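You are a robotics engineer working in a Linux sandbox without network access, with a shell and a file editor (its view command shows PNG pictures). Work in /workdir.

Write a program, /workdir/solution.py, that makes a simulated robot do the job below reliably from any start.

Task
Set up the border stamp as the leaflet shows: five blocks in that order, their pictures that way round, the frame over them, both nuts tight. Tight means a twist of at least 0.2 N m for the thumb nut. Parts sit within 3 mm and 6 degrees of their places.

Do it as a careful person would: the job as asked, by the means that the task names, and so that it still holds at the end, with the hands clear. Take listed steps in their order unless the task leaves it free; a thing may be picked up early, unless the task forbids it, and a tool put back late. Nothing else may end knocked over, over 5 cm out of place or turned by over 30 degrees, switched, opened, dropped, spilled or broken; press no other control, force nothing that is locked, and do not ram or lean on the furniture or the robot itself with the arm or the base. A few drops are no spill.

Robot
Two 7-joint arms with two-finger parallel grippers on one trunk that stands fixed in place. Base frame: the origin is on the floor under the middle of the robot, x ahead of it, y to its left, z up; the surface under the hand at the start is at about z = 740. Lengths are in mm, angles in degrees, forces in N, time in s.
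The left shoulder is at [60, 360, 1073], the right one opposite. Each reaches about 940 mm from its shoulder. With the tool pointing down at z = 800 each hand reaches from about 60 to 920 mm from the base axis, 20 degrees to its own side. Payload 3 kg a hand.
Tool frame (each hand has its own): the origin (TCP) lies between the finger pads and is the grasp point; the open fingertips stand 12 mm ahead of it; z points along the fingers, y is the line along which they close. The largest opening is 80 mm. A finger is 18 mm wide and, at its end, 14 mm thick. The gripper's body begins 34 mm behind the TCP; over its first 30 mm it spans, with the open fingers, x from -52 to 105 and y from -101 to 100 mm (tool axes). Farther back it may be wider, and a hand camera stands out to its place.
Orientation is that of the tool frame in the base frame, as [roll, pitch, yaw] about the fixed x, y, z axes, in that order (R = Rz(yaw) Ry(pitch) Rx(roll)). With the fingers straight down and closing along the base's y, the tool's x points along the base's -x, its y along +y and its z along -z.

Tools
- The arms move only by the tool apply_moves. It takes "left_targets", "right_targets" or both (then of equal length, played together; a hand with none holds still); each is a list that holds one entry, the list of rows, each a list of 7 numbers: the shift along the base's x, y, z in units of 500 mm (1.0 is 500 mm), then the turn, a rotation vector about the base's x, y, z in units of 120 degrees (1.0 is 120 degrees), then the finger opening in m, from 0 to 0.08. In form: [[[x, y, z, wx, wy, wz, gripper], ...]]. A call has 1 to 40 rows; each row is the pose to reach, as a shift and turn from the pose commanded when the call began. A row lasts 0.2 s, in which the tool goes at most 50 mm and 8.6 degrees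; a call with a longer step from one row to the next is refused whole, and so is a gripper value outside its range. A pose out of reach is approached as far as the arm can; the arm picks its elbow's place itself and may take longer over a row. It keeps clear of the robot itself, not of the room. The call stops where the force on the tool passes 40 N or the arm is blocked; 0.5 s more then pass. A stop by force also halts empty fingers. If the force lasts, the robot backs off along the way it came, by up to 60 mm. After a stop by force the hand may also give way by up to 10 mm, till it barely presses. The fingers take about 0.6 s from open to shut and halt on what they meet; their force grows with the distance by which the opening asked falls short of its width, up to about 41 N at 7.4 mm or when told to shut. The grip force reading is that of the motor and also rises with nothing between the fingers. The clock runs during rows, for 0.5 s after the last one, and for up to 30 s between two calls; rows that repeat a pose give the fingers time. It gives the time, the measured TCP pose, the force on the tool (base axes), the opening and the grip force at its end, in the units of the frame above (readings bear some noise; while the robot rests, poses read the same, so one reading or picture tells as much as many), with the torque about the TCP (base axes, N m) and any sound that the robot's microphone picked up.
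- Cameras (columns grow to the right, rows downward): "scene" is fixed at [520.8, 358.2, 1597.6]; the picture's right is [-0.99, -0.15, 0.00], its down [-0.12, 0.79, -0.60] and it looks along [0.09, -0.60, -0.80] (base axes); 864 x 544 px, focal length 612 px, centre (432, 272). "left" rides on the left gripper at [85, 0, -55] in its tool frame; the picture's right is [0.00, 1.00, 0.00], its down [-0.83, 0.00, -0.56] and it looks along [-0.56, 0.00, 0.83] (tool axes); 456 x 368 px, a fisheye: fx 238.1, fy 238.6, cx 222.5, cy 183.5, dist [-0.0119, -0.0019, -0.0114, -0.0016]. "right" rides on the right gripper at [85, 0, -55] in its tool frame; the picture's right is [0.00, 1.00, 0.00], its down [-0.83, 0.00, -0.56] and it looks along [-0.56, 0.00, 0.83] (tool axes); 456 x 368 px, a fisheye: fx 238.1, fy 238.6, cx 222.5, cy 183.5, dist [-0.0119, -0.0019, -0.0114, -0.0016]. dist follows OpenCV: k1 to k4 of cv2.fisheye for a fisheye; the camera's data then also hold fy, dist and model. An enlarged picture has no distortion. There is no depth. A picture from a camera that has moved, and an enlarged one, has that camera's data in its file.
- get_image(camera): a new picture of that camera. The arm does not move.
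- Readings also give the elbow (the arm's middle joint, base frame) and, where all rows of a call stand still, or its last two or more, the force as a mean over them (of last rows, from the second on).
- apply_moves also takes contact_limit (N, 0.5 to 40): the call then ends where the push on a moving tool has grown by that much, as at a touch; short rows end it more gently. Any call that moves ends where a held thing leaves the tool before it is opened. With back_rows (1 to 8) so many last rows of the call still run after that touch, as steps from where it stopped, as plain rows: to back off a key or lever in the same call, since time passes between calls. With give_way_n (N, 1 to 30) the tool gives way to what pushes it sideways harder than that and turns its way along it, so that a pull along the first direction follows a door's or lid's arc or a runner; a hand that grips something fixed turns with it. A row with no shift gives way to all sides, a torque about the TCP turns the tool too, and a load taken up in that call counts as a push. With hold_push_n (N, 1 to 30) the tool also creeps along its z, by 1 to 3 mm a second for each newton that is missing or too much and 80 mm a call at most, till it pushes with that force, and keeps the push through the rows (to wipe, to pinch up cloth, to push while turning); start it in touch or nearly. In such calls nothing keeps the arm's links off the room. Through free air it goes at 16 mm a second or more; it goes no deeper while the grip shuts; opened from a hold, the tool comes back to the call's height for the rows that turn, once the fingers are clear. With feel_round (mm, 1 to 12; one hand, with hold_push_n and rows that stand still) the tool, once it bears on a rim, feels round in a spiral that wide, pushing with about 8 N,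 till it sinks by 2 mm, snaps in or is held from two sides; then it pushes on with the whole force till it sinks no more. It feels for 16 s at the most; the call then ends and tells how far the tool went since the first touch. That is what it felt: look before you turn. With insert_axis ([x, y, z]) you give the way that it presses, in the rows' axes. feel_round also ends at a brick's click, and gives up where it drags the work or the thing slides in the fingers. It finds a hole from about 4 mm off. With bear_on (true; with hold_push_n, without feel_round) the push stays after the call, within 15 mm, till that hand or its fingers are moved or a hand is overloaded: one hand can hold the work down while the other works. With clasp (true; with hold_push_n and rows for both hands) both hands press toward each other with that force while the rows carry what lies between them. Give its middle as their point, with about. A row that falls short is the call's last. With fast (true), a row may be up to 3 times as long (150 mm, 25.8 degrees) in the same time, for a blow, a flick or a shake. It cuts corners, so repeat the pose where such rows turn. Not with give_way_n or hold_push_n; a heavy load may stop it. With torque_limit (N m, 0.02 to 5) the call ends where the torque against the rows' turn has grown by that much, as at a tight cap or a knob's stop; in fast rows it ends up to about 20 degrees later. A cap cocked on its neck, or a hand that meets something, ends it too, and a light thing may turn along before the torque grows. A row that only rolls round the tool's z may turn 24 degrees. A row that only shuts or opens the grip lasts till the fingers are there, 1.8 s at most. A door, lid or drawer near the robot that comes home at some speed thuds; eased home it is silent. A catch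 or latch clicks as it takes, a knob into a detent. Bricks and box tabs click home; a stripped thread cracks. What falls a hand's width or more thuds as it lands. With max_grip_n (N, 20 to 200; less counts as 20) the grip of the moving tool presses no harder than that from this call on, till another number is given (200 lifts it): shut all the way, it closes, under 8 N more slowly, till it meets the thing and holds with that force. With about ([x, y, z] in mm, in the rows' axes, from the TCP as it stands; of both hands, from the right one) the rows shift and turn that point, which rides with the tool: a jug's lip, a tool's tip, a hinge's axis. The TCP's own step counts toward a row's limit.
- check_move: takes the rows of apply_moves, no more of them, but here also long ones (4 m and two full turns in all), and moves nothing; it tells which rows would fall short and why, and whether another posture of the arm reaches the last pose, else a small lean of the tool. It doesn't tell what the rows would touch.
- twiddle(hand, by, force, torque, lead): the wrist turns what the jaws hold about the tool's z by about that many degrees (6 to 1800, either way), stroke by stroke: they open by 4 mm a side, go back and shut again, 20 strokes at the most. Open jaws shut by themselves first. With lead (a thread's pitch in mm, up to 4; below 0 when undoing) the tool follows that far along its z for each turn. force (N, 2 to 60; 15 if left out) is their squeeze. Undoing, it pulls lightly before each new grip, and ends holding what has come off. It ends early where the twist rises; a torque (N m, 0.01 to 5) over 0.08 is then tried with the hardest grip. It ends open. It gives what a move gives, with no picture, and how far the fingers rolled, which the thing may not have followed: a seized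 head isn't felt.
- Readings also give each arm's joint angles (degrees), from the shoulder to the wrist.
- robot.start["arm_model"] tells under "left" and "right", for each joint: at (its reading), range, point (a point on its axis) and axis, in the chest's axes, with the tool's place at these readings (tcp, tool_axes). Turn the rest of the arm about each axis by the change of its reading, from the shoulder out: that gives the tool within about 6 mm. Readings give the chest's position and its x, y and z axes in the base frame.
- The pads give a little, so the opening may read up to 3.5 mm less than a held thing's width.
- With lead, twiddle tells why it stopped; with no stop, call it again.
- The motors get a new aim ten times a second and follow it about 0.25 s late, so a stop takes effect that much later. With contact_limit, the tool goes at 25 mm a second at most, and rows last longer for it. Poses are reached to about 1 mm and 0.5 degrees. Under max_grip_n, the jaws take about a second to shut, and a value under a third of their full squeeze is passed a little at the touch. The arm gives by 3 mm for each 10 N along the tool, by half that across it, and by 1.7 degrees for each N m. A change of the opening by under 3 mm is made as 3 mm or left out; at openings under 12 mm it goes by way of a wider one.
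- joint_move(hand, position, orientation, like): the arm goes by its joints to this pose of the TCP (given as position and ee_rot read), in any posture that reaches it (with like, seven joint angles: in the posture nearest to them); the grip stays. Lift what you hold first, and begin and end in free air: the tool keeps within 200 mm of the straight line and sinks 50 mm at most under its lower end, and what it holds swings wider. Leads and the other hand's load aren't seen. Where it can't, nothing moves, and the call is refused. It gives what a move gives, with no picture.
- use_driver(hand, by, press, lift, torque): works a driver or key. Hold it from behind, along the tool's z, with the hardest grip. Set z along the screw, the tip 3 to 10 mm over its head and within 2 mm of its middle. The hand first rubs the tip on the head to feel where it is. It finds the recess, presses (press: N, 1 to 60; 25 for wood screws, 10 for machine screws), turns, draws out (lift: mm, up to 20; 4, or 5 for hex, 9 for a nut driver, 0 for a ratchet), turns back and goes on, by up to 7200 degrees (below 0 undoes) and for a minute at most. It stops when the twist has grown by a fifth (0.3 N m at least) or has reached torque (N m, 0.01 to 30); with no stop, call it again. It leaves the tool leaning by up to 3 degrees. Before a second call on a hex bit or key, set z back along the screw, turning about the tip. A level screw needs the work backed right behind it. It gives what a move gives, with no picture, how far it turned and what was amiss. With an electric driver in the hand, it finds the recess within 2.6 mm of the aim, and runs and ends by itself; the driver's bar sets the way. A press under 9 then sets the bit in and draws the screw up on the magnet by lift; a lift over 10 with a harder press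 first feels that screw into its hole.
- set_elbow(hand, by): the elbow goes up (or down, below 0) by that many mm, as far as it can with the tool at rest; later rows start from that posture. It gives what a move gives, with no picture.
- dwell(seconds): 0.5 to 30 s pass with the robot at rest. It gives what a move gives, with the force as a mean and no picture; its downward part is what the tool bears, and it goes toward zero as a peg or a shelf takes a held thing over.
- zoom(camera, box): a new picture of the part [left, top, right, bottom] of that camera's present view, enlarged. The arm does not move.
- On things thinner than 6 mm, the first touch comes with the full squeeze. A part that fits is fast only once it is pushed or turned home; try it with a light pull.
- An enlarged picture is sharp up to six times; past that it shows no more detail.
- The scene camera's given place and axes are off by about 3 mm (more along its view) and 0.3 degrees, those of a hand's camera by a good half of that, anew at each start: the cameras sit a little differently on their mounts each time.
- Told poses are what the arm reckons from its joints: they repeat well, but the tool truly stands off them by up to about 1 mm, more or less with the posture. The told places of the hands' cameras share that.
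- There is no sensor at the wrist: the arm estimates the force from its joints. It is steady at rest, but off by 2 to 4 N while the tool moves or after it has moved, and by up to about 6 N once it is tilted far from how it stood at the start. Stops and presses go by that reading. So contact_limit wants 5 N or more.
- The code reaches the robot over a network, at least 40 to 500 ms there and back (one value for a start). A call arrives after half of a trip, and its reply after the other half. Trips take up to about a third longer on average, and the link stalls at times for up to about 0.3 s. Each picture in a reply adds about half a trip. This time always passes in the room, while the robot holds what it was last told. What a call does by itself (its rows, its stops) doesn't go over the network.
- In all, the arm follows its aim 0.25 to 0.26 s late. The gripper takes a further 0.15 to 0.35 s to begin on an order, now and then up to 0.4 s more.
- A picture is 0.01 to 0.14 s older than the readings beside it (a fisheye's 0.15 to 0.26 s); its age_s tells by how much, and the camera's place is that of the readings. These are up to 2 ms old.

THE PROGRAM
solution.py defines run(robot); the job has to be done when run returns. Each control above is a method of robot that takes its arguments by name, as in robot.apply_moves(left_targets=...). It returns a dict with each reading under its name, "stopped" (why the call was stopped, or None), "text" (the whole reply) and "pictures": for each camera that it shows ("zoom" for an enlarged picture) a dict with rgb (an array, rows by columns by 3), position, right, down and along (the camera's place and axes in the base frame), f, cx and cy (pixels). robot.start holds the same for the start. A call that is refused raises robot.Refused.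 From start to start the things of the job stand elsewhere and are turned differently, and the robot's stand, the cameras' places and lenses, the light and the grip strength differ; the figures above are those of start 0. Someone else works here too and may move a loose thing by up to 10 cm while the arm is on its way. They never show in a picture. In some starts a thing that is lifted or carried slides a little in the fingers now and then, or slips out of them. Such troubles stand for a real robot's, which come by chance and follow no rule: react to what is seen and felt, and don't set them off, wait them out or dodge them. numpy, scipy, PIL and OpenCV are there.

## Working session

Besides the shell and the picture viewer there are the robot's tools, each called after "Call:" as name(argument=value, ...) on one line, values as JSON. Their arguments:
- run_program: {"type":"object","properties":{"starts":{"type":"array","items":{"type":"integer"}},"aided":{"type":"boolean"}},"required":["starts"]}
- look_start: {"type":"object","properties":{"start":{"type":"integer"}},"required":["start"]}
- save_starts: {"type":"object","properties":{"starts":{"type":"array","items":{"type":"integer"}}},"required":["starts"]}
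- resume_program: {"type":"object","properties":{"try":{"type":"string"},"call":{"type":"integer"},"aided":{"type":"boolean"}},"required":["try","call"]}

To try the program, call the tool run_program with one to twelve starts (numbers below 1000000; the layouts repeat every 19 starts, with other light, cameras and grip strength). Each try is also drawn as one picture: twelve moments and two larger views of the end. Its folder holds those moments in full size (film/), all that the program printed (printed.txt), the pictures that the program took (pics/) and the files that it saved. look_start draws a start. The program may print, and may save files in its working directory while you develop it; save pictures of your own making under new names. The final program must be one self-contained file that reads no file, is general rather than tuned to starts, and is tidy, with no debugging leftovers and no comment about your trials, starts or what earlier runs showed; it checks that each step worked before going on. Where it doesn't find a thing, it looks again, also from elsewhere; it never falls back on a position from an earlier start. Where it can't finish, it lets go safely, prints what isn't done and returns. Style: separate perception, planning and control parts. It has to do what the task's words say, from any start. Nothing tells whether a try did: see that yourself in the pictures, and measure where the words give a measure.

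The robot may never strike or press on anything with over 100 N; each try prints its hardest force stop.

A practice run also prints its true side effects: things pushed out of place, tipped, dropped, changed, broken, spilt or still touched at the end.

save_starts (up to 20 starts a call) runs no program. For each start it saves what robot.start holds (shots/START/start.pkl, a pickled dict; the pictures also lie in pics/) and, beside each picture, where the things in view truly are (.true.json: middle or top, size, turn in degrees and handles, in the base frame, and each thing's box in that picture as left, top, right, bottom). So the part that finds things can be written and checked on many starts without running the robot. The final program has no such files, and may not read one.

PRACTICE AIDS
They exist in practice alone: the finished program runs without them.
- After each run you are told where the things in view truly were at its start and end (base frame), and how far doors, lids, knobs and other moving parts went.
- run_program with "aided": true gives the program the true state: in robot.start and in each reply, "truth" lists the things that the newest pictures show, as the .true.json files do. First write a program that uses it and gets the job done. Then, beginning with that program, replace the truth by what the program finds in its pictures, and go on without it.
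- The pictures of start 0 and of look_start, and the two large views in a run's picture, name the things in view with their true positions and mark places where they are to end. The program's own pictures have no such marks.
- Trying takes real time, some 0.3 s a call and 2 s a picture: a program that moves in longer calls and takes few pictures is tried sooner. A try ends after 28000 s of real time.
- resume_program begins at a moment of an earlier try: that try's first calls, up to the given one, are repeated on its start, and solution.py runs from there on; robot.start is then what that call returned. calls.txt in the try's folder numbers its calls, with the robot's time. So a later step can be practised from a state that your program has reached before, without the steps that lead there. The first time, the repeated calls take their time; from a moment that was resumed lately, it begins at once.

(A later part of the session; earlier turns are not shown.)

```bash
cd /workdir && sed -n 1,290p src/p8_task.py
```

```text
# ======================================================================================
# Perception: taking the cameras round to look
# ======================================================================================

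class Unfinished(Exception):
    """The job cannot be carried on."""


class Lookout:
    """Finds things with the hands' cameras and notes in the scene where they are."""

    FIRST_SPOTS = [(620, -180), (620, 40), (620, -400), (760, -180), (480, -180)]
    WIDE_SPOTS = [(-250, 0), (-20, 10), (230, 0)]  # on the table, in the holder's frame
    MORE_SPOTS = [(-250, -190), (0, -190), (250, -190), (-120, 110), (120, 110), (-430, -40), (400, -40)]
    CLOSE, WIDE = 165.0, 300.0                     # the camera's distance

    def __init__(self, robot, scene, mover):
        self.robot, self.scene, self.mover = robot, scene, mover

    def _aim(self, point, distance, without=(), sides=None, **options):
        """Brings a hand's camera to bear on a point; returns that hand, or None if neither can."""
        obstacles = self.scene.obstacles(without)
        sides = sides or (("left", "right") if point[1] > 250 else ("right", "left"))
        for hand in (self.mover.hands[side] for side in sides):
            pose = plan_view(hand.arm, hand.pose, point, distance, obstacles, **options)
            if pose is not None:
                self.mover.use(hand.side)
                self.mover.travel(pose)
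                return hand
        return None

    def _wide_views(self, points, **options):
        for point in points:
            hand = self._aim(point, self.WIDE, elevation=78, **options)
            if hand is not None:
                yield hand.look()

    def _on_table(self, spots):
        return [carry(self.scene.holder, (x, y, TABLE_Z - HOLDER_Z)) for x, y in spots]

    def _zoom(self, point, field, part=None):
        return self.mover.hand.zoom(point, field, self.scene.screens(without=[part]))

    def _fit_holder(self, view, guess, reaches, place_spread, tilt_spread):
        outline = holder_outline(self.scene.empty_pockets())
        return fit_outline([view], outline, guess, reaches, place_spread, tilt_spread, 20.0)

    def _view_holder(self, side, yaws):
        """A picture of the whole holder and the fit to it, or None. Its pockets may mislead a single fit."""
        holder = self.scene.holder
        if not self._aim(holder[:3, 3], 175, sides=[side], elevation=65, yaws=yaws):
            return None
        view = self._zoom(holder[:3, 3], 240)
        fit = max((self._fit_holder(view, holder @ shift(x), (9, 6, 4, 2, 1, 0.5, 0.5), 20, 1)
                   for x in range(-26, 27, 13)), key=lambda fit: fit.support)
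        return (view, fit) if fit.support > 0.6 else None

    def find_holder(self):
        """Finds the holder: by its own looks or, once the frame covers it, by the frame."""
        scene = self.scene
        scene.holder_sure = (scene.frame is not None and scene.frame.seated and self._find_holder_by_frame()
                             or self._find_bare_holder())
        if not scene.holder_sure:
            raise Mishap("the holder is not to be seen")

    def _find_holder_by_frame(self):
        scene, frame = self.scene, self.scene.frame
        self.find(frame)
        on_holder = abs(frame.pose[2, 3] - HOLDER_Z) < 4 and tilt_of(frame.pose) < 3
        if on_holder:
            scene.note_holder(frame.turned_like(frame.pose, scene.holder))
        return on_holder

    def _find_bare_holder(self):
        views = []
        for view in self._wide_views([np.r_[spot, TABLE_Z] for spot in self.FIRST_SPOTS]):
            views.append(view)
            guess = spot_holder(views)
            if guess is None:
                continue
            self.scene.note_holder(guess)
            if not self.mover.hands["right"].camera.calibrated:
                if self.calibrate("right"):
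                    return True
            elif seen := self._view_holder("right", range(-30, 31, 15)):
                self.scene.note_holder(seen[1].pose)
                return True
        return False

    def calibrate(self, side):
        """Finds where a hand's camera truly sits, from views of the holder; tells whether it did."""
        scene, camera = self.scene, self.mover.hands[side].camera
        first = not any(hand.camera.calibrated for hand in self.mover.hands.values())
        turns = ([0, -15], [-60, -45], [90, 75], [150, 135]) if first else (range(-120, 0, 15), range(-30, 60, 15))
        seen = [seen for seen in (self._view_holder(side, yaws) for yaws in turns) if seen is not None]
        if len(seen) < (3 if first else 1):
            return False
        views, fits = zip(*seen)
        found = camera_offset(views, fits, None if first else scene.holder[:3, 3])
        if found is not None:
            camera.offset, camera.calibrated = camera.offset + found[0], True
            if first:
                scene.note_holder(pose_of(fits[-1].pose[:3, :3], found[1]))
        return found is not None

    def read_leaflet(self):
        """Finds the leaflet and makes out the parts that it asks for; returns the wide views taken."""
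        scene = self.scene
        views = list(self._wide_views(self._on_table(self.WIDE_SPOTS), yaws=range(-45, 46, 15)))
        for more in itertools.chain([[]], ([view] for view in self._wide_views(self._on_table(self.MORE_SPOTS[::-1])))):
            views += more
            guess = spot_leaflet(views)
            fit = None if guess is None else fit_outline(views, leaflet_outline, guess, (10, 6, 3, 2), 20, 3, 20)
            if fit is not None and fit.support > 0.45:
                scene.leaflet = fit.pose
                row = self._read_top_view()
                if row is not None:
                    scene.list_parts(row)
                    return views
        raise Mishap("the leaflet cannot be read")

    def _read_top_view(self):
        leaflet = self.scene.leaflet
        panel, facing = carry(leaflet, (*LEAFLET_TOP_VIEW, 0)), heading(-leaflet[:3, 2])
        for yaw, distance, elevation in ((0, 200, 45), (20, 180, 55), (-20, 230, 40)):
            hand = self._aim(panel, distance, elevation=elevation, yaws=[facing + yaw, facing + yaw + 10])
            row = None if hand is None else read_row(hand.zoom(panel, 150), leaflet)
            if row is not None:
                return row
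        return None

    def survey(self, views):
        """Looks closely at every part that these views show."""
        for part in self.scene.parts:
            taken = [other.hint for other in self.scene.twins_of(part) if other.hint is not None]
            part.hint = next(iter(self._candidates(part, views, taken)), None)
        for part in sorted((part for part in self.scene.parts if part.hint is not None), key=lambda part: part.hint[1]):
            self.inspect(part, part.hint)

    def _candidates(self, part, views, taken):
        """The places where these views may show the part, the likeliest first."""
        places = list(taken)
        for score, place in sorted(part.spot(views), key=lambda found: -found[0]):
            if score > 0.2 and all(np.linalg.norm((place - other)[:2]) > 25 for other in places):
                places.append(place)
        return places[len(taken):]

    def _recognise(self, part, views, place, spread=20.0):
        """Fits a part to close views, from the pose where it is expected if that will do; tells if it is there."""
        part.sure = False
        fit = None if part.pose is None else part.refine(views, part.pose, spread)
        afresh = fit is None or fit.support < 0.8
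        if afresh:
            fit = part.locate(views, place)
        if fit is None or not self.scene.has_room_for(part, fit.pose):
            return False
        part.oriented = part.reversible or (part.oriented and not afresh)
        part.note(fit.pose, views)
        return True

    def _glance(self, part, spread):
        """Looks from where the hand is whether a part is about where it is expected."""
        return self._recognise(part, [self._zoom(part.place, part.field, part)], part.place, spread)

    def inspect(self, part, place, eyes=None):
        """Looks closely for a part near a place, from other sides than `eyes`; tells whether it is there."""
        eyes, views = [] if eyes is None else eyes, []
        part.sure = False
        while len(views) < 3 and self._aim(place, self.CLOSE, without=[part], earlier=eyes):
            views.append(self._zoom(place, part.field, part))
            eyes.append(views[-1].eye)
            if not self._recognise(part, views, place) or not part.wants_another_look(views):
                break
            place = part.place
        return part.sure

    def find(self, part):
        """Looks for a part, first where it is thought to be and then all over the table."""
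        start = self.scene.holder[:3, 3] if part.hint is None else part.hint
        eyes = []
        if part.hint is not None and any(self.inspect(part, part.hint, eyes) for _ in range(2)):
            return
        part.pose = None
        points = [np.r_[start[:2], TABLE_Z]] + sorted(self._on_table(self.WIDE_SPOTS + self.MORE_SPOTS),
                                                      key=lambda point: np.linalg.norm(point - start))
        for yaws in (range(-180, 180, 15), range(60, 150, 15), range(-135, -45, 15)):
            tried = [other.place for other in self.scene.twins_of(part) if other.sure]
            for view in self._wide_views(points, yaws=yaws):
                for place in self._candidates(part, [view], tried)[:2]:
                    tried.append(place)
                    eyes = []
                    if any(self.inspect(part, place, eyes) for _ in range(2)):
                        return
        raise Unfinished(f"the {part.name} is nowhere to be seen")

    def approach(self, part, side, ready):
        """Takes a hand to the pose before a grasp, and raises a Mishap if the part has moved meanwhile."""
        before, corners = part.pose, part.boxes().corners().reshape(-1, 3)
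        in_sight = self.scene.screens(without=[part]).hide(carry(ready, CAMERA_MOUNT), corners, 15).mean() < 0.35
        if not in_sight:
            self.inspect(part, part.place)
        self.mover.use(side)
        self.mover.travel(ready)
        if in_sight:
            self._glance(part, 0.7)
        if not part.sure:
            raise Mishap(f"the {part.name} is not where it was")
        part.pose = part.turned_like(part.pose, before)
        distance, angle = pose_gap(part.pose @ shift(*part.middle), before @ shift(*part.middle))
        if distance > 4.0 or angle > 8.0:
            raise Mishap(f"the {part.name} lies otherwise than it did")

    def measure_load(self):
        """Sees how the load lies in the fingers; returns by how much that has changed."""
        mover, part, tool = self.mover, self.mover.load, self.mover.hand.pose
        expected = tool @ mover.held
        fit = part.fit_held(mover.hand.zoom(*part.in_hand_field(expected, tool)), tool, expected)
        if fit.support < 0.7:
            raise Mishap(f"the {part.name} cannot be made out in the fingers")
        part.pose = part.turned_like(fit.pose, expected)
        mover.held = invert(tool) @ part.pose
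        return pose_gap(part.pose, expected)

    def measure_seat(self, part):
        """The seat of the load, as it shows from over it. The frame hides the holder from there."""
        scene = self.scene
        if isinstance(part, Nut):
            return shift(*self._stud_offset(part)) @ scene.holder @ part.seat
        if isinstance(part, Block):
            self._measure_holder(carry(scene.holder, POCKET_XS[part.pocket] * X))
        return scene.holder @ part.seat

    def measure_holder_from_beside(self, side):
        """Brings the holder's pose up to date with an empty hand that is turned as it is for seating."""
        self.mover.use(side)
        self.mover.travel(self.scene.holder @ shift(0, -50, 65) @ turn(Z, 180) @ DOWN)
        self._measure_holder(self.scene.holder[:3, 3])

    def _measure_holder(self, point):
        view = self._zoom(point, 170)
        for reaches, spread in (((2, 1, 0.5, 0.5), 2.0), ((9, 6, 4, 2, 1, 0.5, 0.5), 10.0)):
            fit = self._fit_holder(view, self.scene.holder, reaches, spread, 0.2)
            if fit.support > (0.45 if max(pose_gap(fit.pose, self.scene.holder)) < 1.2 else 0.6):
                self.scene.note_holder(fit.pose)
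                return
        self.scene.holder_sure = False
        raise Mishap("the holder cannot be made out")

    def _stud_offset(self, nut):
        tip = self.scene.holder @ shift(nut.seat[0, 3], 0, STUD_HEIGHT)
        view = self.mover.hand.zoom(tip[:3, 3], 50, nut.boxes())
        for reaches, spread in (((2, 1, 0.5, 0.4), 1.0), ((5, 3, 2, 1, 0.5, 0.4), 3.0)):
            fit = fit_outline([view], stud_outline, tip, reaches, spread, 0.1)
            if fit.support > 0.6:
                return (fit.pose - tip)[:3, 3]
        self.scene.holder_sure = False
        raise Mishap("the stud cannot be made out")

    def confirm(self, part):
        """Looks whether a part is in its seat, from where the hand is and, in doubt, from other sides."""
        expected, oriented = part.pose, part.oriented
        if not (self._glance(part, 0.4) and part.is_in_seat(self.scene.holder)):
            part.expect(expected)
            part.oriented = oriented
            self.find(part)
        part.seated = part.is_in_seat(self.scene.holder)

    def review(self, parts):
        """Looks over the holder from the robot's side whether these parts are still in their seats."""
        holder = self.scene.holder
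        facing = heading(holder[:3, 1])
        for part in parts:
            if self._aim(holder[:3, 3], 200, yaws=[facing, facing - 15, facing + 15]):
                self.confirm(part)


# ======================================================================================
# The job
# ======================================================================================

class Job:
    """Brings the parts to their seats in the leaflet's order and tightens the nuts."""

    ATTEMPTS = 14
    PROOF_TORQUE = 0.27  # N m; a nut must be felt to take this much
    FULL_TORQUE = 0.45   # N m; it is then given this much, or what the grip can pass on
    NUT_HOLD = 16.0      # the TCP's height over the underside of a nut on its stud
```

```bash
cd /workdir && sed -n 290,560p src/p8_task.py; cat dev/scn.py dev/ed.py dev/env.py dev/trace.py dev/base.py
```

```text
    def __init__(self, robot):
        self.robot, self.scene = robot, Scene()
        self.mover = Mover(robot, self.scene)
        self.lookout = Lookout(robot, self.scene, self.mover)
        self.planner = Planner(self.scene, {side: hand.arm for side, hand in self.mover.hands.items()})

    def carry_out(self):
        scene, lookout = self.scene, self.lookout
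        self.insist("find the holder", lookout.find_holder)
        views = self.insist("read the leaflet", lookout.read_leaflet)
        self.insist("look over the parts", lookout.survey, views)
        for part in scene.parts:
            if not part.sure and part.seat is not None:
                self.insist(f"find the {part.name}", lookout.find, part)
        scene.share_out_studs()
        self.make_room()
        self.seat_all(scene.blocks_in_row())
        self.seat_all([scene.frame])
        for nut in scene.nuts:
            self.repeat_until(lambda: nut.run_down, f"screw the {nut.name} down", self.fasten, nut)
        for nut in scene.nuts:
            self.repeat_until(lambda: nut.tight, f"tighten the {nut.name}", self.fasten, nut)
        self.insist("look over the stamp", self.check_stamp)

    def insist(self, what, action, *arguments):
        """Repeats an action until it passes without a mishap, and returns what it gives."""
        for _ in range(4):
            try:
                return action(*arguments)
            except (Mishap, self.robot.Refused) as mishap:
                self.recover(mishap)
        raise Unfinished(f"could not {what}")

    def repeat_until(self, done, what, action, *arguments):
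        for _ in range(self.ATTEMPTS):
            if done():
                return
            try:
                action(*arguments)
            except (Mishap, self.robot.Refused) as mishap:
                self.recover(mishap)
        if not done():
            raise Unfinished(f"could not {what}")

    def recover(self, mishap):
        """Frees the hand after a mishap."""
        print(f"Trying again, as {mishap}.")
        mover = self.mover
        for _ in range(3):
            try:
                mover.rise()
                mover.check_load()
                if mover.load is None:
                    return
                self.lay_down(None, mover.hand.width + 15)
            except (Mishap, self.robot.Refused) as again:
                print(f"Trying again, as {again}.")
        if mover.load is not None:
            raise Unfinished(f"could not put the {mover.load.name} down")

    def make_room(self):
        """Lays aside the parts that the hand could not get at once the earlier ones are seated."""
        parts = [part for part in self.scene.parts if part.seat is not None]
        for k, part in enumerate(parts):
            self.insist(f"lay the {part.name} aside", self.lay_aside_if_need_be, part, parts[:k])

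    def lay_aside_if_need_be(self, part, earlier):
        self.look_around(part)
        if self.planner.would_be_shut_in(part, earlier):
            step = self.planner.step_aside(part)
            if step is not None:
                self.perform(step)

    def seat_all(self, parts):
        for _ in range(3):
            for part in parts:
                self.repeat_until(lambda: part.seated, f"seat the {part.name}", self.advance, part)
            self.insist("look over the holder", self.lookout.review, parts)
            if all(part.seated for part in parts):
                return
        raise Unfinished("the parts do not stay in their seats")

    def look_around(self, part):
        """Makes sure of the poses of the holder, of a part and of its neighbours."""
        if not self.scene.holder_sure:
            self.lookout.find_holder()
        if not part.sure:
            self.lookout.find(part)
        for other in self.scene.parts:
            if not other.sure and other.hint is not None and np.linalg.norm(other.hint - part.place) < 160:
                if other.seated:
                    self.lookout.review([other])
                elif other.seat is not None:
                    self.lookout.find(other)
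                elif not self.lookout.inspect(other, other.hint):
                    other.pose = other.hint = None

    def advance(self, part):
        """Takes a part one step nearer to its seat."""
        self.look_around(part)
        missing = [block for block in self.scene.blocks_in_row() if not block.seated]
        if part is self.scene.frame and missing:
            self.advance(missing[0])
            return
        part.seated = part.is_in_seat(self.scene.holder)
        if part.seated:
            return
        if part.threaded:
            part.expect(self.scene.holder @ part.seat)
            self.scene.holder_sure = False
            raise Mishap(f"the {part.name} cannot be made out on its stud")
        step = self.planner.next_step(part)
        if step is None:
            part.sure = False
            self.planner.barred.clear()
            raise Mishap(f"the hand cannot get at the {part.name}")
        self.perform(step)

    def perform(self, step):
        mover, lookout, part = self.mover, self.lookout, step.part
        if not mover.hands[step.side].camera.calibrated:
            lookout.calibrate(step.side)
        mover.hands[step.side].opening = step.opening
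        if part is self.scene.frame and step.rest is None:
            lookout.measure_holder_from_beside(step.side)
        lookout.approach(part, step.side, step.grasp.on(part.pose) @ shift(z=-APPROACH))
        tool = step.grasp.on(part.pose)
        try:
            mover.reach_for(tool)
            mover.pick_up(part, tool @ invert(step.grasp.tool), step.grasp.width)
        except Mishap:
            self.scene.doubt_around(tool[:3, 3])
            self.planner.barred.append(tool)
            raise
        lookout.measure_load()
        if step.rest is None:
            self.insert(part)
        else:
            self.lay_down(step.rest, step.opening)

    def lay_down(self, rest, opening):
        """Puts the load on the table, at the planned pose if that still suits the way it is held."""
        mover, part, side = self.mover, self.mover.load, self.mover.hand.side
        for _ in range(3):
            rest = self.planner.rest_as_held(side, part, mover.held, opening, rest)
            if rest is None:
                raise Mishap(f"there is no place for the {part.name}")
            mover.travel(shift(z=LIFT) @ rest @ invert(mover.held))
            try:
                if max(self.lookout.measure_load()) < 3.0:
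                    break
            except Mishap:
                break
        tool = rest @ invert(mover.held)
        if mover.lower_to(tool, start=6, step=1.5) > 9.0:
            self.planner.barred.append(tool)
            raise Mishap(f"the {part.name} met something above the table")
        mover.let_go(opening)
        part.expect(part.settled(part.pose))

    def insert(self, part):
        """Puts the load into its seat, lets go and looks at the result."""
        mover, lookout, hand = self.mover, self.lookout, self.mover.hand
        for attempt in range(4):
            seat = self.planner.seat_for(hand.side, part, mover.held, self.scene.fixtures())
            if seat is None:
                raise Mishap(f"the {part.name} cannot be seated as it lies in the fingers")
            standoff = shift(z=part.standoff) @ seat
            mover.travel(shift(z=35) @ standoff @ invert(mover.held))
            if max(lookout.measure_load()) > 4.0:
                continue
            hover = standoff @ invert(mover.held)
            if hand.ease_to(hover, step=5) > 3.0:
                mover.rise()
                continue
            hand.settle(hover)
            mover.check_load()
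            lookout.measure_load()
            seat = part.turned_like(lookout.measure_seat(part), seat)
            tool = seat @ invert(mover.held)
            high = mover.lower_to(tool, start=part.entry + 4)
            if 2.5 < high < part.entry + 2.5 and attempt:
                hand.feel_for_hole(2.0)
                mover.check_load()
                high = hand.pose[2, 3] - tool[2, 3]
            if high < 2.5:
                mover.let_go(part.width + 12)
                part.expect(seat)
                lookout.confirm(part)
                return
            hand.glide(shift(z=part.entry + 15) @ hand.pose, step=8)
            mover.check_load()
        self.scene.holder_sure = False
        raise Mishap(f"the {part.name} does not go into its seat")

    def fasten(self, nut):
        """Takes a nut one step on: onto its stud, down the thread, or to its full twist."""
        if not (nut.seated and nut.sure):
            self.advance(nut)
            return
        mover, scene = self.mover, self.scene
        hand = mover.use("right")
        hand.opening = nut.width + 15
        grasp = shift(z=self.NUT_HOLD) @ turn(Z, heading(-scene.holder[:3, 0])) @ DOWN
        self.lookout.approach(nut, "right", shift(*nut.pose[:3, 3] + APPROACH * Z) @ grasp)
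        mover.reach_for(shift(*nut.pose[:3, 3]) @ grasp)
        nut.sure = False
        if nut.run_down:
            mover.grip(nut, nut.width)
            resists = hand.meets_torque(self.PROOF_TORQUE, 100)
            if resists:
                hand.meets_torque(self.FULL_TORQUE, 45)
        else:
            resists = hand.screw_down(360 * max(nut.gap_to_frame(), 0.0) / STUD_PITCH + 180)
        height = max(hand.pose[2, 3] - self.NUT_HOLD, HOLDER_Z + FRAME_SIZE[2])
        nut.expect(shift(*hand.pose[:2, 3], height))
        mover.let_go(nut.width + 15)
        self.lookout.find(nut)
        nut.seated = nut.is_in_seat(scene.holder)
        nut.threaded |= nut.seated and nut.gap_to_frame() < 4.0
        down = nut.seated and nut.gap_to_frame() < (2.0 if resists else 0.3)
        nut.run_down, nut.tight = down, down and resists and nut.run_down

    def check_stamp(self):
        """Sees that the blocks and the frame are still in their seats, wherever the holder has crept to."""
        self.lookout.find_holder()
        self.lookout.review(self.scene.blocks_in_row() + [self.scene.frame])

    def stand_clear(self):
        """Lets go of what is still held, as low as can be, and takes the hands away."""
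        mover = self.mover
        try:
            if mover.load is not None:
                mover.hand.ease_to(shift(z=TABLE_Z - mover.hand.pose[2, 3]) @ mover.hand.pose, push=5)
                mover.let_go(mover.hand.width + 15)
            mover.rise()
            mover.park()
        except (Mishap, self.robot.Refused) as mishap:
            print(f"The hand stays where it is, as {mishap}.")

    def left_to_do(self):
        if not self.scene.parts:
            return ["no part is set up"]
        return ([f"the {part.name} is not in its place" for part in self.scene.parts
                 if part.seat is not None and not part.seated]
                + [f"the {nut.name} is not tight" for nut in self.scene.nuts if not nut.tight])


def run(robot):
    job = Job(robot)
    try:
        job.carry_out()
    except Unfinished as reason:
        print(f"Giving up: {reason}.")
    job.stand_clear()
    left = job.left_to_do()
    print("Not done: " + "; ".join(left) + "." if left else "The stamp is set up and both nuts are tight.")
exec(open('dev/env.py').read())
def load_scene(f):
    d=pickle.load(open(f,'rb'));sc=Scene();sc.holder=d['holder'];sc.leaflet=d['leaflet']
    for kind,dd in d['parts']:
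        p=object.__new__(globals()[kind])
        if kind=='Nut': p.__init__()
        p.__dict__.update(dd);sc.parts.append(p)
    sc.frame=[p for p in sc.parts if isinstance(p,Frame)][0];sc.nuts=[p for p in sc.parts if isinstance(p,Nut)]
    return sc,Planner(sc,{k:ArmModel(d['start'],k) for k in('right','left')}),d
def part_named(sc,n): return [p for p in sc.parts if p.name.startswith(n)][0]
def sub(f,a,b,n=1):
    s=open(f).read(); assert s.count(a)>=1,(f,a); assert n!=1 or s.count(a)==1,(f,a,s.count(a)); open(f,'w').write(s.replace(a,b))
def between(f,a,b,new):
    s=open(f).read(); i=s.index(a); j=s.index(b,i) if b else len(s); open(f,'w').write(s[:i]+new+s[j:])
H,G,K,V,S,A,P,C,T=[f'src/{n}.py' for n in 'p0_head p1_geometry p2_parts p3_vision p4_scene p5_arm p6_plan p7_control p8_task'.split()]
D='dev/trace.py'
import sys,pickle,time,glob
exec(''.join(open(p).read() for p in sorted(glob.glob('src/p*.py'))))
np.set_printoptions(suppress=True,linewidth=200,precision=2)
def mkview(p,T,off=(0,0,0),w=80): return View(p,np.array(off,float),(GRIPPER_BODY+finger_boxes(w)).at(T))
def draw(v,outline,pose,im=None,col=(0,255,255)):
    im=np.ascontiguousarray(v.rgb.clip(0,255).astype('u1')) if im is None else im
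    for e in outline(carry(invert(pose),v.eye)):
        P=carry(pose,e.points)
        if len(P)==0: continue
        for u in v.project(P[v.shows(P)]): im[int(round(u[1])),int(round(u[0]))]=col
    return im


import traceback
_LOG=None;_R=None
def log(*a):
    print(f'[{_R.n} p{_R.pics} t{_R.last["time_s"]:.0f}]',*a,file=_LOG)
def _terr(part):
    key=part.name.split()[0] if isinstance(part,Block) else 'thumb' if isinstance(part,Nut) else 'clamp'
    ts=[t for k,v in _R.truth.items() if k.startswith(key) for t in v]
    if not ts or part.pose is None: return ''
    c=carry(part.pose,part.middle+(0.6*Z if isinstance(part,Block) else 0));t=min(ts,key=lambda t:np.linalg.norm(c-t['centre']))
    return f"err{(c-t['centre']).round(1)} yaw{t['yaw'] if key=='thumb' else wrap(heading(part.pose[:3,0])-t['yaw']):.0f} tilt{tilt_of(part.pose):.0f}/{t['tilt']}"
def _wrap(cls,name,after=None,before=None):
    f=getattr(cls,name)
    def g(self,*a,**k):
        if before: before(self,*a,**k)
        r=f(self,*a,**k)
        if after: after(self,r,*a,**k)
        return r
    setattr(cls,name,g)
_sup=[]
for _c in (Block,Nut,Frame):
    _wrap(_c,'refine',lambda s,r,*a:_sup.append(f'r{r.support:.2f}'))
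    _wrap(_c,'fit_held',lambda s,r,*a:_sup.append(f'h{r.support:.2f}'))
    _wrap(_c,'locate',lambda s,r,*a:_sup.append('l-' if r is None else f'l{r.support:.2f}'))
def _s():
    t=' '.join(_sup);_sup.clear();return t
_wrap(Lookout,'_recognise',lambda s,r,part,views,place,*a:log(' see',part.name,len(views),_s(),*((part.place.round(),_terr(part),'' if part.oriented else 'unoriented') if r else ('NOT at',place.round()))))
_wrap(Lookout,'measure_load',lambda s,r:log(' load',_s(),np.round(r,1),_terr(s.mover.load),'w',s.mover.hand.width))
_wrap(Lookout,'_fit_holder',lambda s,r,*a,**k:_sup.append(f'{r.support:.2f}'))
for _n in('_view_holder','_measure_holder','find_holder'): _wrap(Lookout,_n,lambda s,r,*a,_n=_n:log(' ',_n,_s(),s.scene.holder[:3,3].round(1),f'{heading(s.scene.holder[:3,0]):.1f}',[(t['centre'][:2],t['yaw']) for t in _R.truth.get('stamp holder',[])]))
_wrap(Lookout,'_stud_offset',lambda s,r,n:log(' stud',r.round(1)))
_wrap(Lookout,'calibrate',lambda s,r,side:log('calib',side,r,s.mover.hands[side].camera.offset))
_wrap(Lookout,'_read_top_view',lambda s,r:log('leaflet',s.scene.leaflet[:3,3].round(),f'{heading(s.scene.leaflet[:3,0]):.0f}',r and [(c,round(lopsidedness(m),2)) for c,m in r]))
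_wrap(Mover,'lower_to',lambda s,r,*a,**k:log(f' lowered {r:.1f}'))
_wrap(Mover,'pick_up',lambda s,r,*a:log(' picked w',s.hand.width))
_wrap(Hand,'feel_for_hole',lambda s,r,*a:log(' feel',[l for l in _R.last['text'].split('\n') if not l.startswith(('left','right','chest','truth','time'))][:4]))
_wrap(Hand,'meets_torque',lambda s,r,*a:log(' proof',a,r,stance_of(s.pose).round(1),'grip',_R.last['right_finger_force']))
_wrap(Lookout,'review',before=lambda s,p:log('REVIEW'))
_wrap(Hand,'screw_down',lambda s,r,*a:log(' twiddle',round(a[0]),r,stance_of(s.pose).round(1),[l for l in _R.last['text'].split('\n') if not l.startswith(('left','right','chest','truth','time'))][:4]))
def _dump(job,tag):
    d=dict(holder=job.scene.holder,held=job.mover.held if job.mover.load else None,leaflet=job.scene.leaflet,parts=[(type(p).__name__,dict(p.__dict__)) for p in job.scene.parts],offsets={k:h.camera.offset for k,h in job.mover.hands.items()},start={k:v for k,v in job.robot.start.items() if k not in('pictures',)})
    pickle.dump(d,open(f'scene_{tag}.pkl','wb'))
_wrap(Job,'make_room',before=lambda s:_dump(s,'survey'))
_wrap(Job,'recover',before=lambda s,m:(log('MISHAP',m),_dump(s,_R.n)))
_wrap(Job,'perform',before=lambda s,st:log('STEP',st.part.name,st.side,f'lean{lean_of(st.part.pose@st.grasp.tool):.0f} w{st.grasp.width:.0f} skew{st.grasp.skew:.0f} open{st.opening:.0f}','seat' if st.rest is None else f'rest{carry(st.rest,st.part.middle).round()} tilt{tilt_of(st.rest):.0f}'))
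_run=run
def run(robot):
    global _LOG,_R
    _LOG=open('out.txt','w',buffering=1);_R=Spy(robot);_R.last=robot.start;t0=time.time()
    try: _run(_R)
    except Exception: traceback.print_exc(file=sys.stdout)
    pickle.dump(_R.meta,open('meta.pkl','wb'))
    log('END',f'real {time.time()-t0:.0f}s')


import pickle,sys,time
np.set_printoptions(suppress=True,linewidth=200,precision=2)
class Spy:
    """robot wrapper: logs calls, keeps truth"""
    def __init__(s,r):
        s.r=r;s.start=r.start;s.Refused=r.Refused;s.truth={};s.n=0;s.note(r.start);s.pics=0;s.meta=[]
    def note(s,rep):
        seen={}
        for t in rep.get('truth',[]) or []: seen.setdefault(t['name'],[]).append(t)
        for k,v in seen.items():
            s.truth[k]=v+[o for o in s.truth.get(k,[]) if 'nut' in k and len(v)<2 and all(np.linalg.norm(np.array(o['centre'])-n['centre'])>15 for n in v)][:1]
    def __getattr__(s,name):
        f=getattr(s.r,name)
        def call(**kw):
            rep=f(**kw);s.n+=1;s.note(rep);s.pics+=len(rep.get('pictures') or {})
            if 'time_s' in rep: s.last=rep
            for cam,pic in (rep.get('pictures') or {}).items():
                side=kw.get('camera');L=s.last
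                s.meta.append(dict(k=s.pics,n=s.n,cam=cam,side=side,tool=None if side=='scene' else (L[side+'_position'],L[side+'_ee_rot'],L[side+'_width']),truth=rep.get('truth')))
            if rep.get('stopped') and 'contact_limit' not in kw or rep.get('sound'): log('   stopped:',name,rep.get('stopped'),rep.get('sound') or '')
            return rep
        return call
```

```bash
cd /workdir && sed -n 1,370p src/p3_vision.py
```

```text
# ======================================================================================
# Perception: pictures and colours
# ======================================================================================

# Where each block colour lies in the chroma plane: hue, saturation and its spread.
COLOURS = {"orange": (53, 0.56, 0.20), "yellow": (76, 0.49, 0.21), "pink": (13, 0.21, 0.10),
           "blue": (-107, 0.40, 0.18), "red": (34, 0.58, 0.24), "green": (142, 0.36, 0.16)}


def chroma(rgb):
    """Where colours lie in the chroma plane, whatever their brightness."""
    red, green, blue = np.moveaxis(rgb + 2, -1, 0)
    return np.array([1.225 * (red - green), 0.707 * (red + green - 2 * blue)]) / (red + green + blue)


class Camera:
    """What sets a hand's camera apart: how far off its told place it sits, and its colour cast."""

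    GRIPPER_TINT = np.array([1.03, 1.005, 0.965])  # of the grey body along the picture's lower edge

    def __init__(self, picture):
        self.offset, self.calibrated = np.zeros(3), False
        rows, columns, _ = picture["rgb"].shape
        strip = picture["rgb"][int(0.94 * rows):, int(0.3 * columns):int(0.7 * columns)]
        gains = self.GRIPPER_TINT / (np.median(strip, axis=(0, 1)) + 1.0)
        self.gains = (gains / gains.mean()).astype(np.float32)

    def balanced(self, rgb):
        return np.minimum(rgb * self.gains, 255 * self.gains.min())


class View:
    """A picture with its camera, the hand that bears it and other things that may hide a part."""

    def __init__(self, picture, camera, hand=Boxes(), others=Boxes()):
        left, _, right = np.linalg.svd(np.transpose([picture[k] for k in ("right", "down", "along")]))
        self.axes = left @ right
        self.eye = np.asarray(picture["position"], float) + self.axes @ camera.offset
        self.focal = np.array([picture["f"], picture.get("fy", picture["f"])])
        self.centre = np.array([picture["cx"], picture["cy"]]) - 0.5
        self.fisheye = np.asarray(picture["dist"]) if picture.get("model") == "fisheye" else None
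        self.rgb = cv2.GaussianBlur(camera.balanced(picture["rgb"]), (0, 0), 0.7)
        self.size = np.array(self.rgb.shape[1::-1])
        self.hand, self.blind = hand, hand + others
        self._cues = {}

    def _bend(self, angle):
        return 1 + sum(k * angle ** (2 * n + 2) for n, k in enumerate(self.fisheye))

    def project(self, points):
        local = (points - self.eye) @ self.axes
        if self.fisheye is None:
            return self.centre + self.focal * local[..., :2] / np.maximum(local[..., 2:], 1e-3)
        angle = np.minimum(np.arctan2(np.linalg.norm(local[..., :2], axis=-1), local[..., 2]), 1.4)
        return self.centre + self.focal * unit(local[..., :2]) * (angle * self._bend(angle))[..., None]

    def rays(self, pixels):
        flat = (np.asarray(pixels, float) - self.centre) / self.focal
        if self.fisheye is not None:
            radius = angle = np.linalg.norm(flat, axis=-1, keepdims=True)
            for _ in range(4):
                angle = np.minimum(radius / self._bend(angle), 1.4)
            flat = unit(flat) * np.tan(angle)
        return unit(np.concatenate([flat, np.ones_like(flat[..., :1])], axis=-1) @ self.axes.T)

    def on_level(self, pixel, height):
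        """Where the ray through a pixel meets the level plane at this height."""
        ray = self.rays(pixel)
        return self.eye + ray * (height - self.eye[2]) / min(ray[2], -1e-3)

    def pixel_size(self, point):
        return float(np.linalg.norm(point - self.eye) / self.focal[0])

    def covers(self, points, border=3):
        pixels = self.project(points)
        inside = ((pixels > border) & (pixels < self.size - 1 - border)).all(-1)
        return inside & (unit(points - self.eye) @ self.axes[:, 2] > 0.5)

    def shows(self, points):
        return self.covers(points) & ~self.blind.hide(self.eye, points)

    def sample(self, image, points):
        """The image at a two-dimensional array of points in space."""
        pixels = self.project(points).astype(np.float32)
        return cv2.remap(image, pixels, None, cv2.INTER_LINEAR, borderMode=cv2.BORDER_REPLICATE)

    def cue(self, name):
        """An image that is above zero where the picture looks like the named material."""
        if name not in self._cues:
            self._cues[name] = self._make_cue(name).astype(np.float32)
        return self._cues[name]

    def _make_cue(self, name):
        u, v = chroma(self.rgb)

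        def tint(hue, saturation, spread, width):
            cos, sin = np.cos(np.radians(hue)), np.sin(np.radians(hue))
            off = np.hypot((u * cos + v * sin - saturation) / spread, (v * cos - u * sin) / width)
            return np.clip(2 * (1 - off), -1, 1)

        if name in COLOURS:
            return tint(*COLOURS[name], 0.085 if name == "pink" else 0.11)
        if name == "wood":
            return tint(56, 0.21, 0.13, 0.08)
        if name == "warm":
            return (0.4 * u + 0.92 * v) / 0.1
        if name == "ground":
            return np.clip(np.minimum(-0.85 * u - 0.53 * v - 0.03, 0.24 - np.hypot(u, v)) / 0.03, -1, 1)
        if name == "grey":
            return np.clip((0.115 - np.hypot(u, v)) / 0.05, -1.5, 1)
        if name == "bright":
            total = self.rgb.sum(2) + 6
            return np.log(total / np.median(total)) / 0.25
        if name == "pale":
            return np.minimum(np.minimum(self.cue("grey"), -self.cue("ground")), self.cue("bright") + 1)
        if name == "not pale":
            return -self.cue("pale")
        raise KeyError(name)

    @cached_property
    def clear_pixels(self):
        """Mask of the pixels that the lens shows past the hand."""
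        rows, columns = np.mgrid[2:self.size[1]:4, 2:self.size[0]:4]
        far = self.eye + 2000 * self.rays(np.c_[columns.ravel(), rows.ravel()])
        clear = ~self.hand.hide(self.eye, far) & (unit(far - self.eye) @ self.axes[:, 2] > 0.55)
        clear = ndimage.binary_erosion(clear.reshape(rows.shape), iterations=2, border_value=1)
        return cv2.resize(clear.astype(np.uint8), tuple(self.size), interpolation=cv2.INTER_NEAREST) > 0

    def sees_clearly(self, grid):
        return self.covers(grid) & (self.sample(self.clear_pixels.astype(np.float32), grid) > 0.5)


def plane_grid(pose, xs, ys):
    """Points of a pose's x-y plane, with x along the columns and y along the rows."""
    x, y = np.meshgrid(xs, ys)
    return carry(pose, np.stack([x, y, np.zeros_like(x)], axis=-1))


def blobs(mask, least):
    """The connected parts of a mask that have at least so many pixels, with holes filled."""
    count, labels, stats, _ = cv2.connectedComponentsWithStats(mask.astype(np.uint8))
    return [ndimage.binary_fill_holes(labels == k) for k in range(1, count)
            if stats[k, cv2.CC_STAT_AREA] >= least]


def middle_of(mask):
    return np.argwhere(mask).mean(0)[::-1]


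# ======================================================================================
# Perception: finding things in a wide picture
# ======================================================================================

def find_strip(views, height, cues, inside, around, yaws):
    """Best level placement of a flat shape; returns (pose, match from 0 to 1).

    `inside` and `around` are rectangles (x from, x to, y from, y to) in the shape's frame,
    which should show the first and the second of the cues.
    """
    step = 3.0
    xs, ys = np.arange(280, 1100, step), np.arange(-750, 450, step)
    grid = plane_grid(shift(z=height), xs, ys)
    weights = [view.sees_clearly(grid) * 1e6 / ((grid - view.eye) ** 2).sum(-1) for view in views]
    maps = [((0.005 + sum(weight * (view.sample(view.cue(name), grid) > 0) for view, weight in zip(views, weights)))
             / (0.01 + sum(weights))).astype(np.float32) for name in cues]
    radius = np.ceil(np.abs(around).max() * 1.1 / step)
    offsets = np.arange(-radius, radius + 1) * step
    best = (None, 0.0)
    for yaw in yaws:
        x, y, _ = np.moveaxis(plane_grid(turn(Z, -yaw), offsets, offsets), -1, 0)
        match = 1.0
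        for image, group in [(maps[0], inside)] + [(maps[1], [span]) for span in around]:
            kernel = sum((x > a) & (x < b) & (y > c) & (y < d) for a, b, c, d in group).astype(np.float32)
            share = cv2.filter2D(image, -1, kernel / kernel.sum(), borderType=cv2.BORDER_CONSTANT)
            match = match * (share if image is maps[0] else 0.6 + 0.4 * share)
        row, column = np.unravel_index(match.argmax(), match.shape)
        if match[row, column] > best[1]:
            best = (shift(xs[column], ys[row], height) @ turn(Z, yaw), float(match[row, column]))
    return best


def spot_holder(views):
    around = [(-70, 70, 28, 40), (-70, 70, -62, -50), (134, 146, -25, 25), (-146, -134, -25, 25)]
    pose, match = find_strip(views, HOLDER_Z, ("wood", "ground"), [(-120, 120, -21, 21)], around,
                             np.arange(-180, 0, 4.0))
    return pose if match > 0.45 else None


def spot_frame(views, height):
    inside = [(-112, -65, -20, 20), (65, 112, -20, 20), (-65, 65, 12, 20), (-65, 65, -20, -12)]
    around = [(-110, 110, 25, 31), (-110, 110, -34, -28), (118, 126, -20, 20), (-126, -118, -20, 20),
              (-58, 58, -6, 6)]
    pose, match = find_strip(views, height, ("pale", "not pale"), inside, around, np.arange(-180, 0, 3.0))
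    return pose @ shift(z=-FRAME_SIZE[2]) if match > 0.4 else None


def spot_leaflet(views):
    around = [(-200, 200, -14, -2), (-230, -216, -4, 10), (216, 230, -4, 10)]
    pose, match = find_strip(views, TABLE_Z, ("pale", "ground"), [(-208, 208, 2, 12)], around,
                             np.arange(-130, -49, 2.0))
    return pose @ turn(X, LEAFLET_LEAN) if match > 0.5 else None


def ground_around(view, place, radius):
    """The share of a circle round a place that shows the mat or the table."""
    angles = np.linspace(0, 2 * np.pi, 40, endpoint=False)
    ring = place + radius * np.c_[np.cos(angles), np.sin(angles), np.zeros(40)]
    return float(np.mean(view.sample(view.cue("ground"), ring[None]) > 0))


def spot_blocks(view, colour, height):
    """Candidates (score, place) for the block of this colour."""
    found = []
    mask = ndimage.binary_opening((view.cue(colour) > 0) & view.clear_pixels, np.ones((2, 2)))
    for blob in blobs(ndimage.binary_closing(mask, iterations=2), 25):
        place = view.on_level(middle_of(blob), height)
        area = blob.sum() * view.pixel_size(place) ** 2
        ground = ground_around(view, place, 38)
        if 200 < area < 2200 and ground > 0.15 and view.pixel_size(place) < 2.6:
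            found.append((min(area / 700, 1) * min(ground / 0.4, 1) - 0.1 * view.pixel_size(place), place))
    return found


def spot_nuts(view, height):
    """Candidates (score, place) for nuts: colourless discs on the ground, best with a brass eye."""
    xs, ys = (np.arange(-420, 420, 1.5) + view.eye[k] for k in (0, 1))
    grid = plane_grid(shift(z=height), xs, ys)
    seen = view.sees_clearly(grid)
    radius = np.hypot(*np.mgrid[-16:17, -16:17]) * 1.5

    def mean_over(image, inner, outer):
        kernel = ((radius >= inner) & (radius <= outer)).astype(np.float32)
        return cv2.filter2D(image.astype(np.float32), -1, kernel / kernel.sum())

    ground, grey, warm, bright = (view.sample(view.cue(name), grid)
                                  for name in ("ground", "grey", "warm", "bright"))
    body = mean_over(seen & (ground < 0.3) & (grey > -0.3) & (bright < 2.5), 6.5, 11)
    free = mean_over(ground > 0, 19, 24)
    brass = mean_over(warm, 0, 5) - mean_over(warm, 7, 11)
    score = body * np.clip(free / 0.7, 0, 1) * np.clip(0.45 + brass, 0, 1.5)
    peaks = (score > 0.35) & (score == ndimage.maximum_filter(score, 21))
    return [(score[tuple(at)] / 1.5 - 0.1 * view.pixel_size(grid[tuple(at)]), grid[tuple(at)])
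            for at in np.argwhere(peaks)]


# ======================================================================================
# Perception: fitting a part's outline to close pictures
# ======================================================================================

@dataclass
class Edges:
    """Points on edges; across each, along its normal, the cue falls (None: any contrast will do)."""
    points: np.ndarray
    normals: np.ndarray
    cue: str | None

    def only(self, keep):
        return Edges(self.points[keep], self.normals[keep], self.cue)

    def at(self, pose):
        return Edges(carry(pose, self.points), self.normals @ pose[:3, :3].T, self.cue)


@dataclass
class Fit:
    pose: np.ndarray
    support: float  # the share of the visible outline that the pictures bear out


def sight_normals(points, tangents, outward, eye):
    """Directions across both the edge and the line of sight, pointing out of the part."""
    normals = unit(np.cross(tangents, points - eye))
    return normals * np.where((normals * outward).sum(-1, keepdims=True) < 0, -1, 1)


def line_edges(start, end, outward, eye, cue, spacing=2.0):
    start, end = np.array(start, float), np.array(end, float)
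    points = np.linspace(start, end, max(2, int(np.linalg.norm(end - start) / spacing)))
    return Edges(points, sight_normals(points, end - start, np.asarray(outward), eye), cue)


def rectangle_edges(x, size, height, eye, cue, corner=1.5, hole=False):
    """The sides of a level rectangle around (x, 0), less its corners."""
    a, b = np.array(size[:2]) / 2
    sides = [((x - a + corner, side * b, height), (x + a - corner, side * b, height), side * Y)
             for side in (-1, 1)]
    sides += [((x + side * a, corner - b, height), (x + side * a, b - corner, height), side * X)
              for side in (-1, 1)]
    return [line_edges(start, end, -out if hole else out, eye, cue) for start, end, out in sides]


def circle_edges(centre, radius, eye, cue, count=40, hole=False):
    angles = np.linspace(0, 2 * np.pi, count, endpoint=False)
    radial = np.c_[np.cos(angles), np.sin(angles), np.zeros(count)]
    points = centre + radius * radial
    return Edges(points, sight_normals(points, np.cross(Z, radial), -radial if hole else radial, eye), cue)


def cylinder_edges(foot, radius, height, eye, cue, spacing=1.0):
    """The two straight sides of an upright cylinder's silhouette."""
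    toward = (eye - foot) * (1, 1, 0)
    angle = np.degrees(np.arccos(min(radius / np.linalg.norm(toward), 1.0)))
    sides = [turn(Z, side * angle)[:3, :3] @ unit(toward) for side in (-1, 1)]
    return [line_edges(foot + radius * out + Z, foot + radius * out + (height - 1) * Z, out, eye, cue, spacing)
            for out in sides]


def block_outline(colour, glare=0.0):
    """The silhouette of the two rounded boxes that make a block.

    Faces seen at less than the angle `glare` are left out, as they may mirror the room.
    """
    def outline(eye):
        points, normals = [np.empty((0, 3))], [np.empty((0, 3))]
        for k in (0, 1):
            middle, core = BLOCK.poses[k, :3, 3], BLOCK.halves[k] - BLOCK_ROUNDING
            other = Boxes(BLOCK.poses[1 - k], BLOCK.halves[1 - k] + 0.2)
            for along, corner in itertools.product(range(3), CORNERS):
                if corner[along] > 0:
                    continue
                tangent = np.eye(3)[along]
                start, outward = middle + corner * core, corner * (1 - tangent)
                line = line_edges(start, start + 2 * core * tangent, outward, eye, colour, 1.2)
                if ((line.normals[0] * outward >= 0).all()
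                        and (unit(eye - start) * outward).max() >= np.sin(np.radians(glare))):
                    rim = line.points + BLOCK_ROUNDING * line.normals
                    free = ~other.hide(eye, rim, -np.inf)
                    points.append(rim[free])
                    normals.append(line.normals[free])
        return [Edges(np.concatenate(points), np.concatenate(normals), colour)]
    return outline


def holder_outline(empty_pockets):
    def outline(eye):
        edges = [line_edges((-70, side * 22, 0), (70, side * 22, 0), side * Y, eye,
                            "bright" if side * eye[1] > 30 else "warm") for side in (-1, 1)]
        for pocket in empty_pockets:
            edges += rectangle_edges(POCKET_XS[pocket], POCKET_SIZE, 0, eye, "bright", hole=True)
        for x in STUD_XS:
            edges += cylinder_edges(x * X, STUD_RADIUS, STUD_HEIGHT - 1, eye, "grey")
            foot = circle_edges(x * X, STUD_RADIUS, eye, "grey", 24)
            edges.append(foot.only(unit(foot.points - x * X) @ unit((eye - x * X) * (1, 1, 0)) > 0.2))
        return edges
    return outline


def stud_outline(eye):
    """A stud, with the origin in the middle of its tip, whose far edge is lost against the frame."""
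    tip = circle_edges(0 * Z, STUD_TIP_RADIUS, eye, "bright", 64)
    return (cylinder_edges(-11 * Z, STUD_RADIUS, 11, eye, None, 0.4)
            + [tip.only(unit(tip.points) @ unit(eye * (1, 1, 0)) > -0.3)])


def frame_outline(eye):
    top = FRAME_SIZE[2]
    return (rectangle_edges(0, FRAME_SIZE, top, eye, "bright", corner=5)
            + rectangle_edges(0, FRAME_WINDOW, top, eye, "bright", hole=True)
            + [circle_edges((x, 0, top), FRAME_HOLE_RADIUS, eye, "bright", 24, hole=True) for x in STUD_XS])


def nut_brass_outline(eye):
    """The ring in a nut's top or the hole in its boss, and the boss where the wheel does not hide it."""
    rise = unit(eye - NUT_HEIGHT / 2 * Z)[2]
    edges = cylinder_edges(-0.5 * Z, BOSS_RADIUS, BOSS_HEIGHT + 1, eye, "warm", 0.5) if abs(rise) < 0.8 else []
    for height, outward in ((0.0, -Z), (BOSS_HEIGHT, Z)):
        rim = circle_edges(height * Z, BOSS_RADIUS, eye, "warm", 60)
        radial, sight = unit(rim.points - height * Z), eye - rim.points
```

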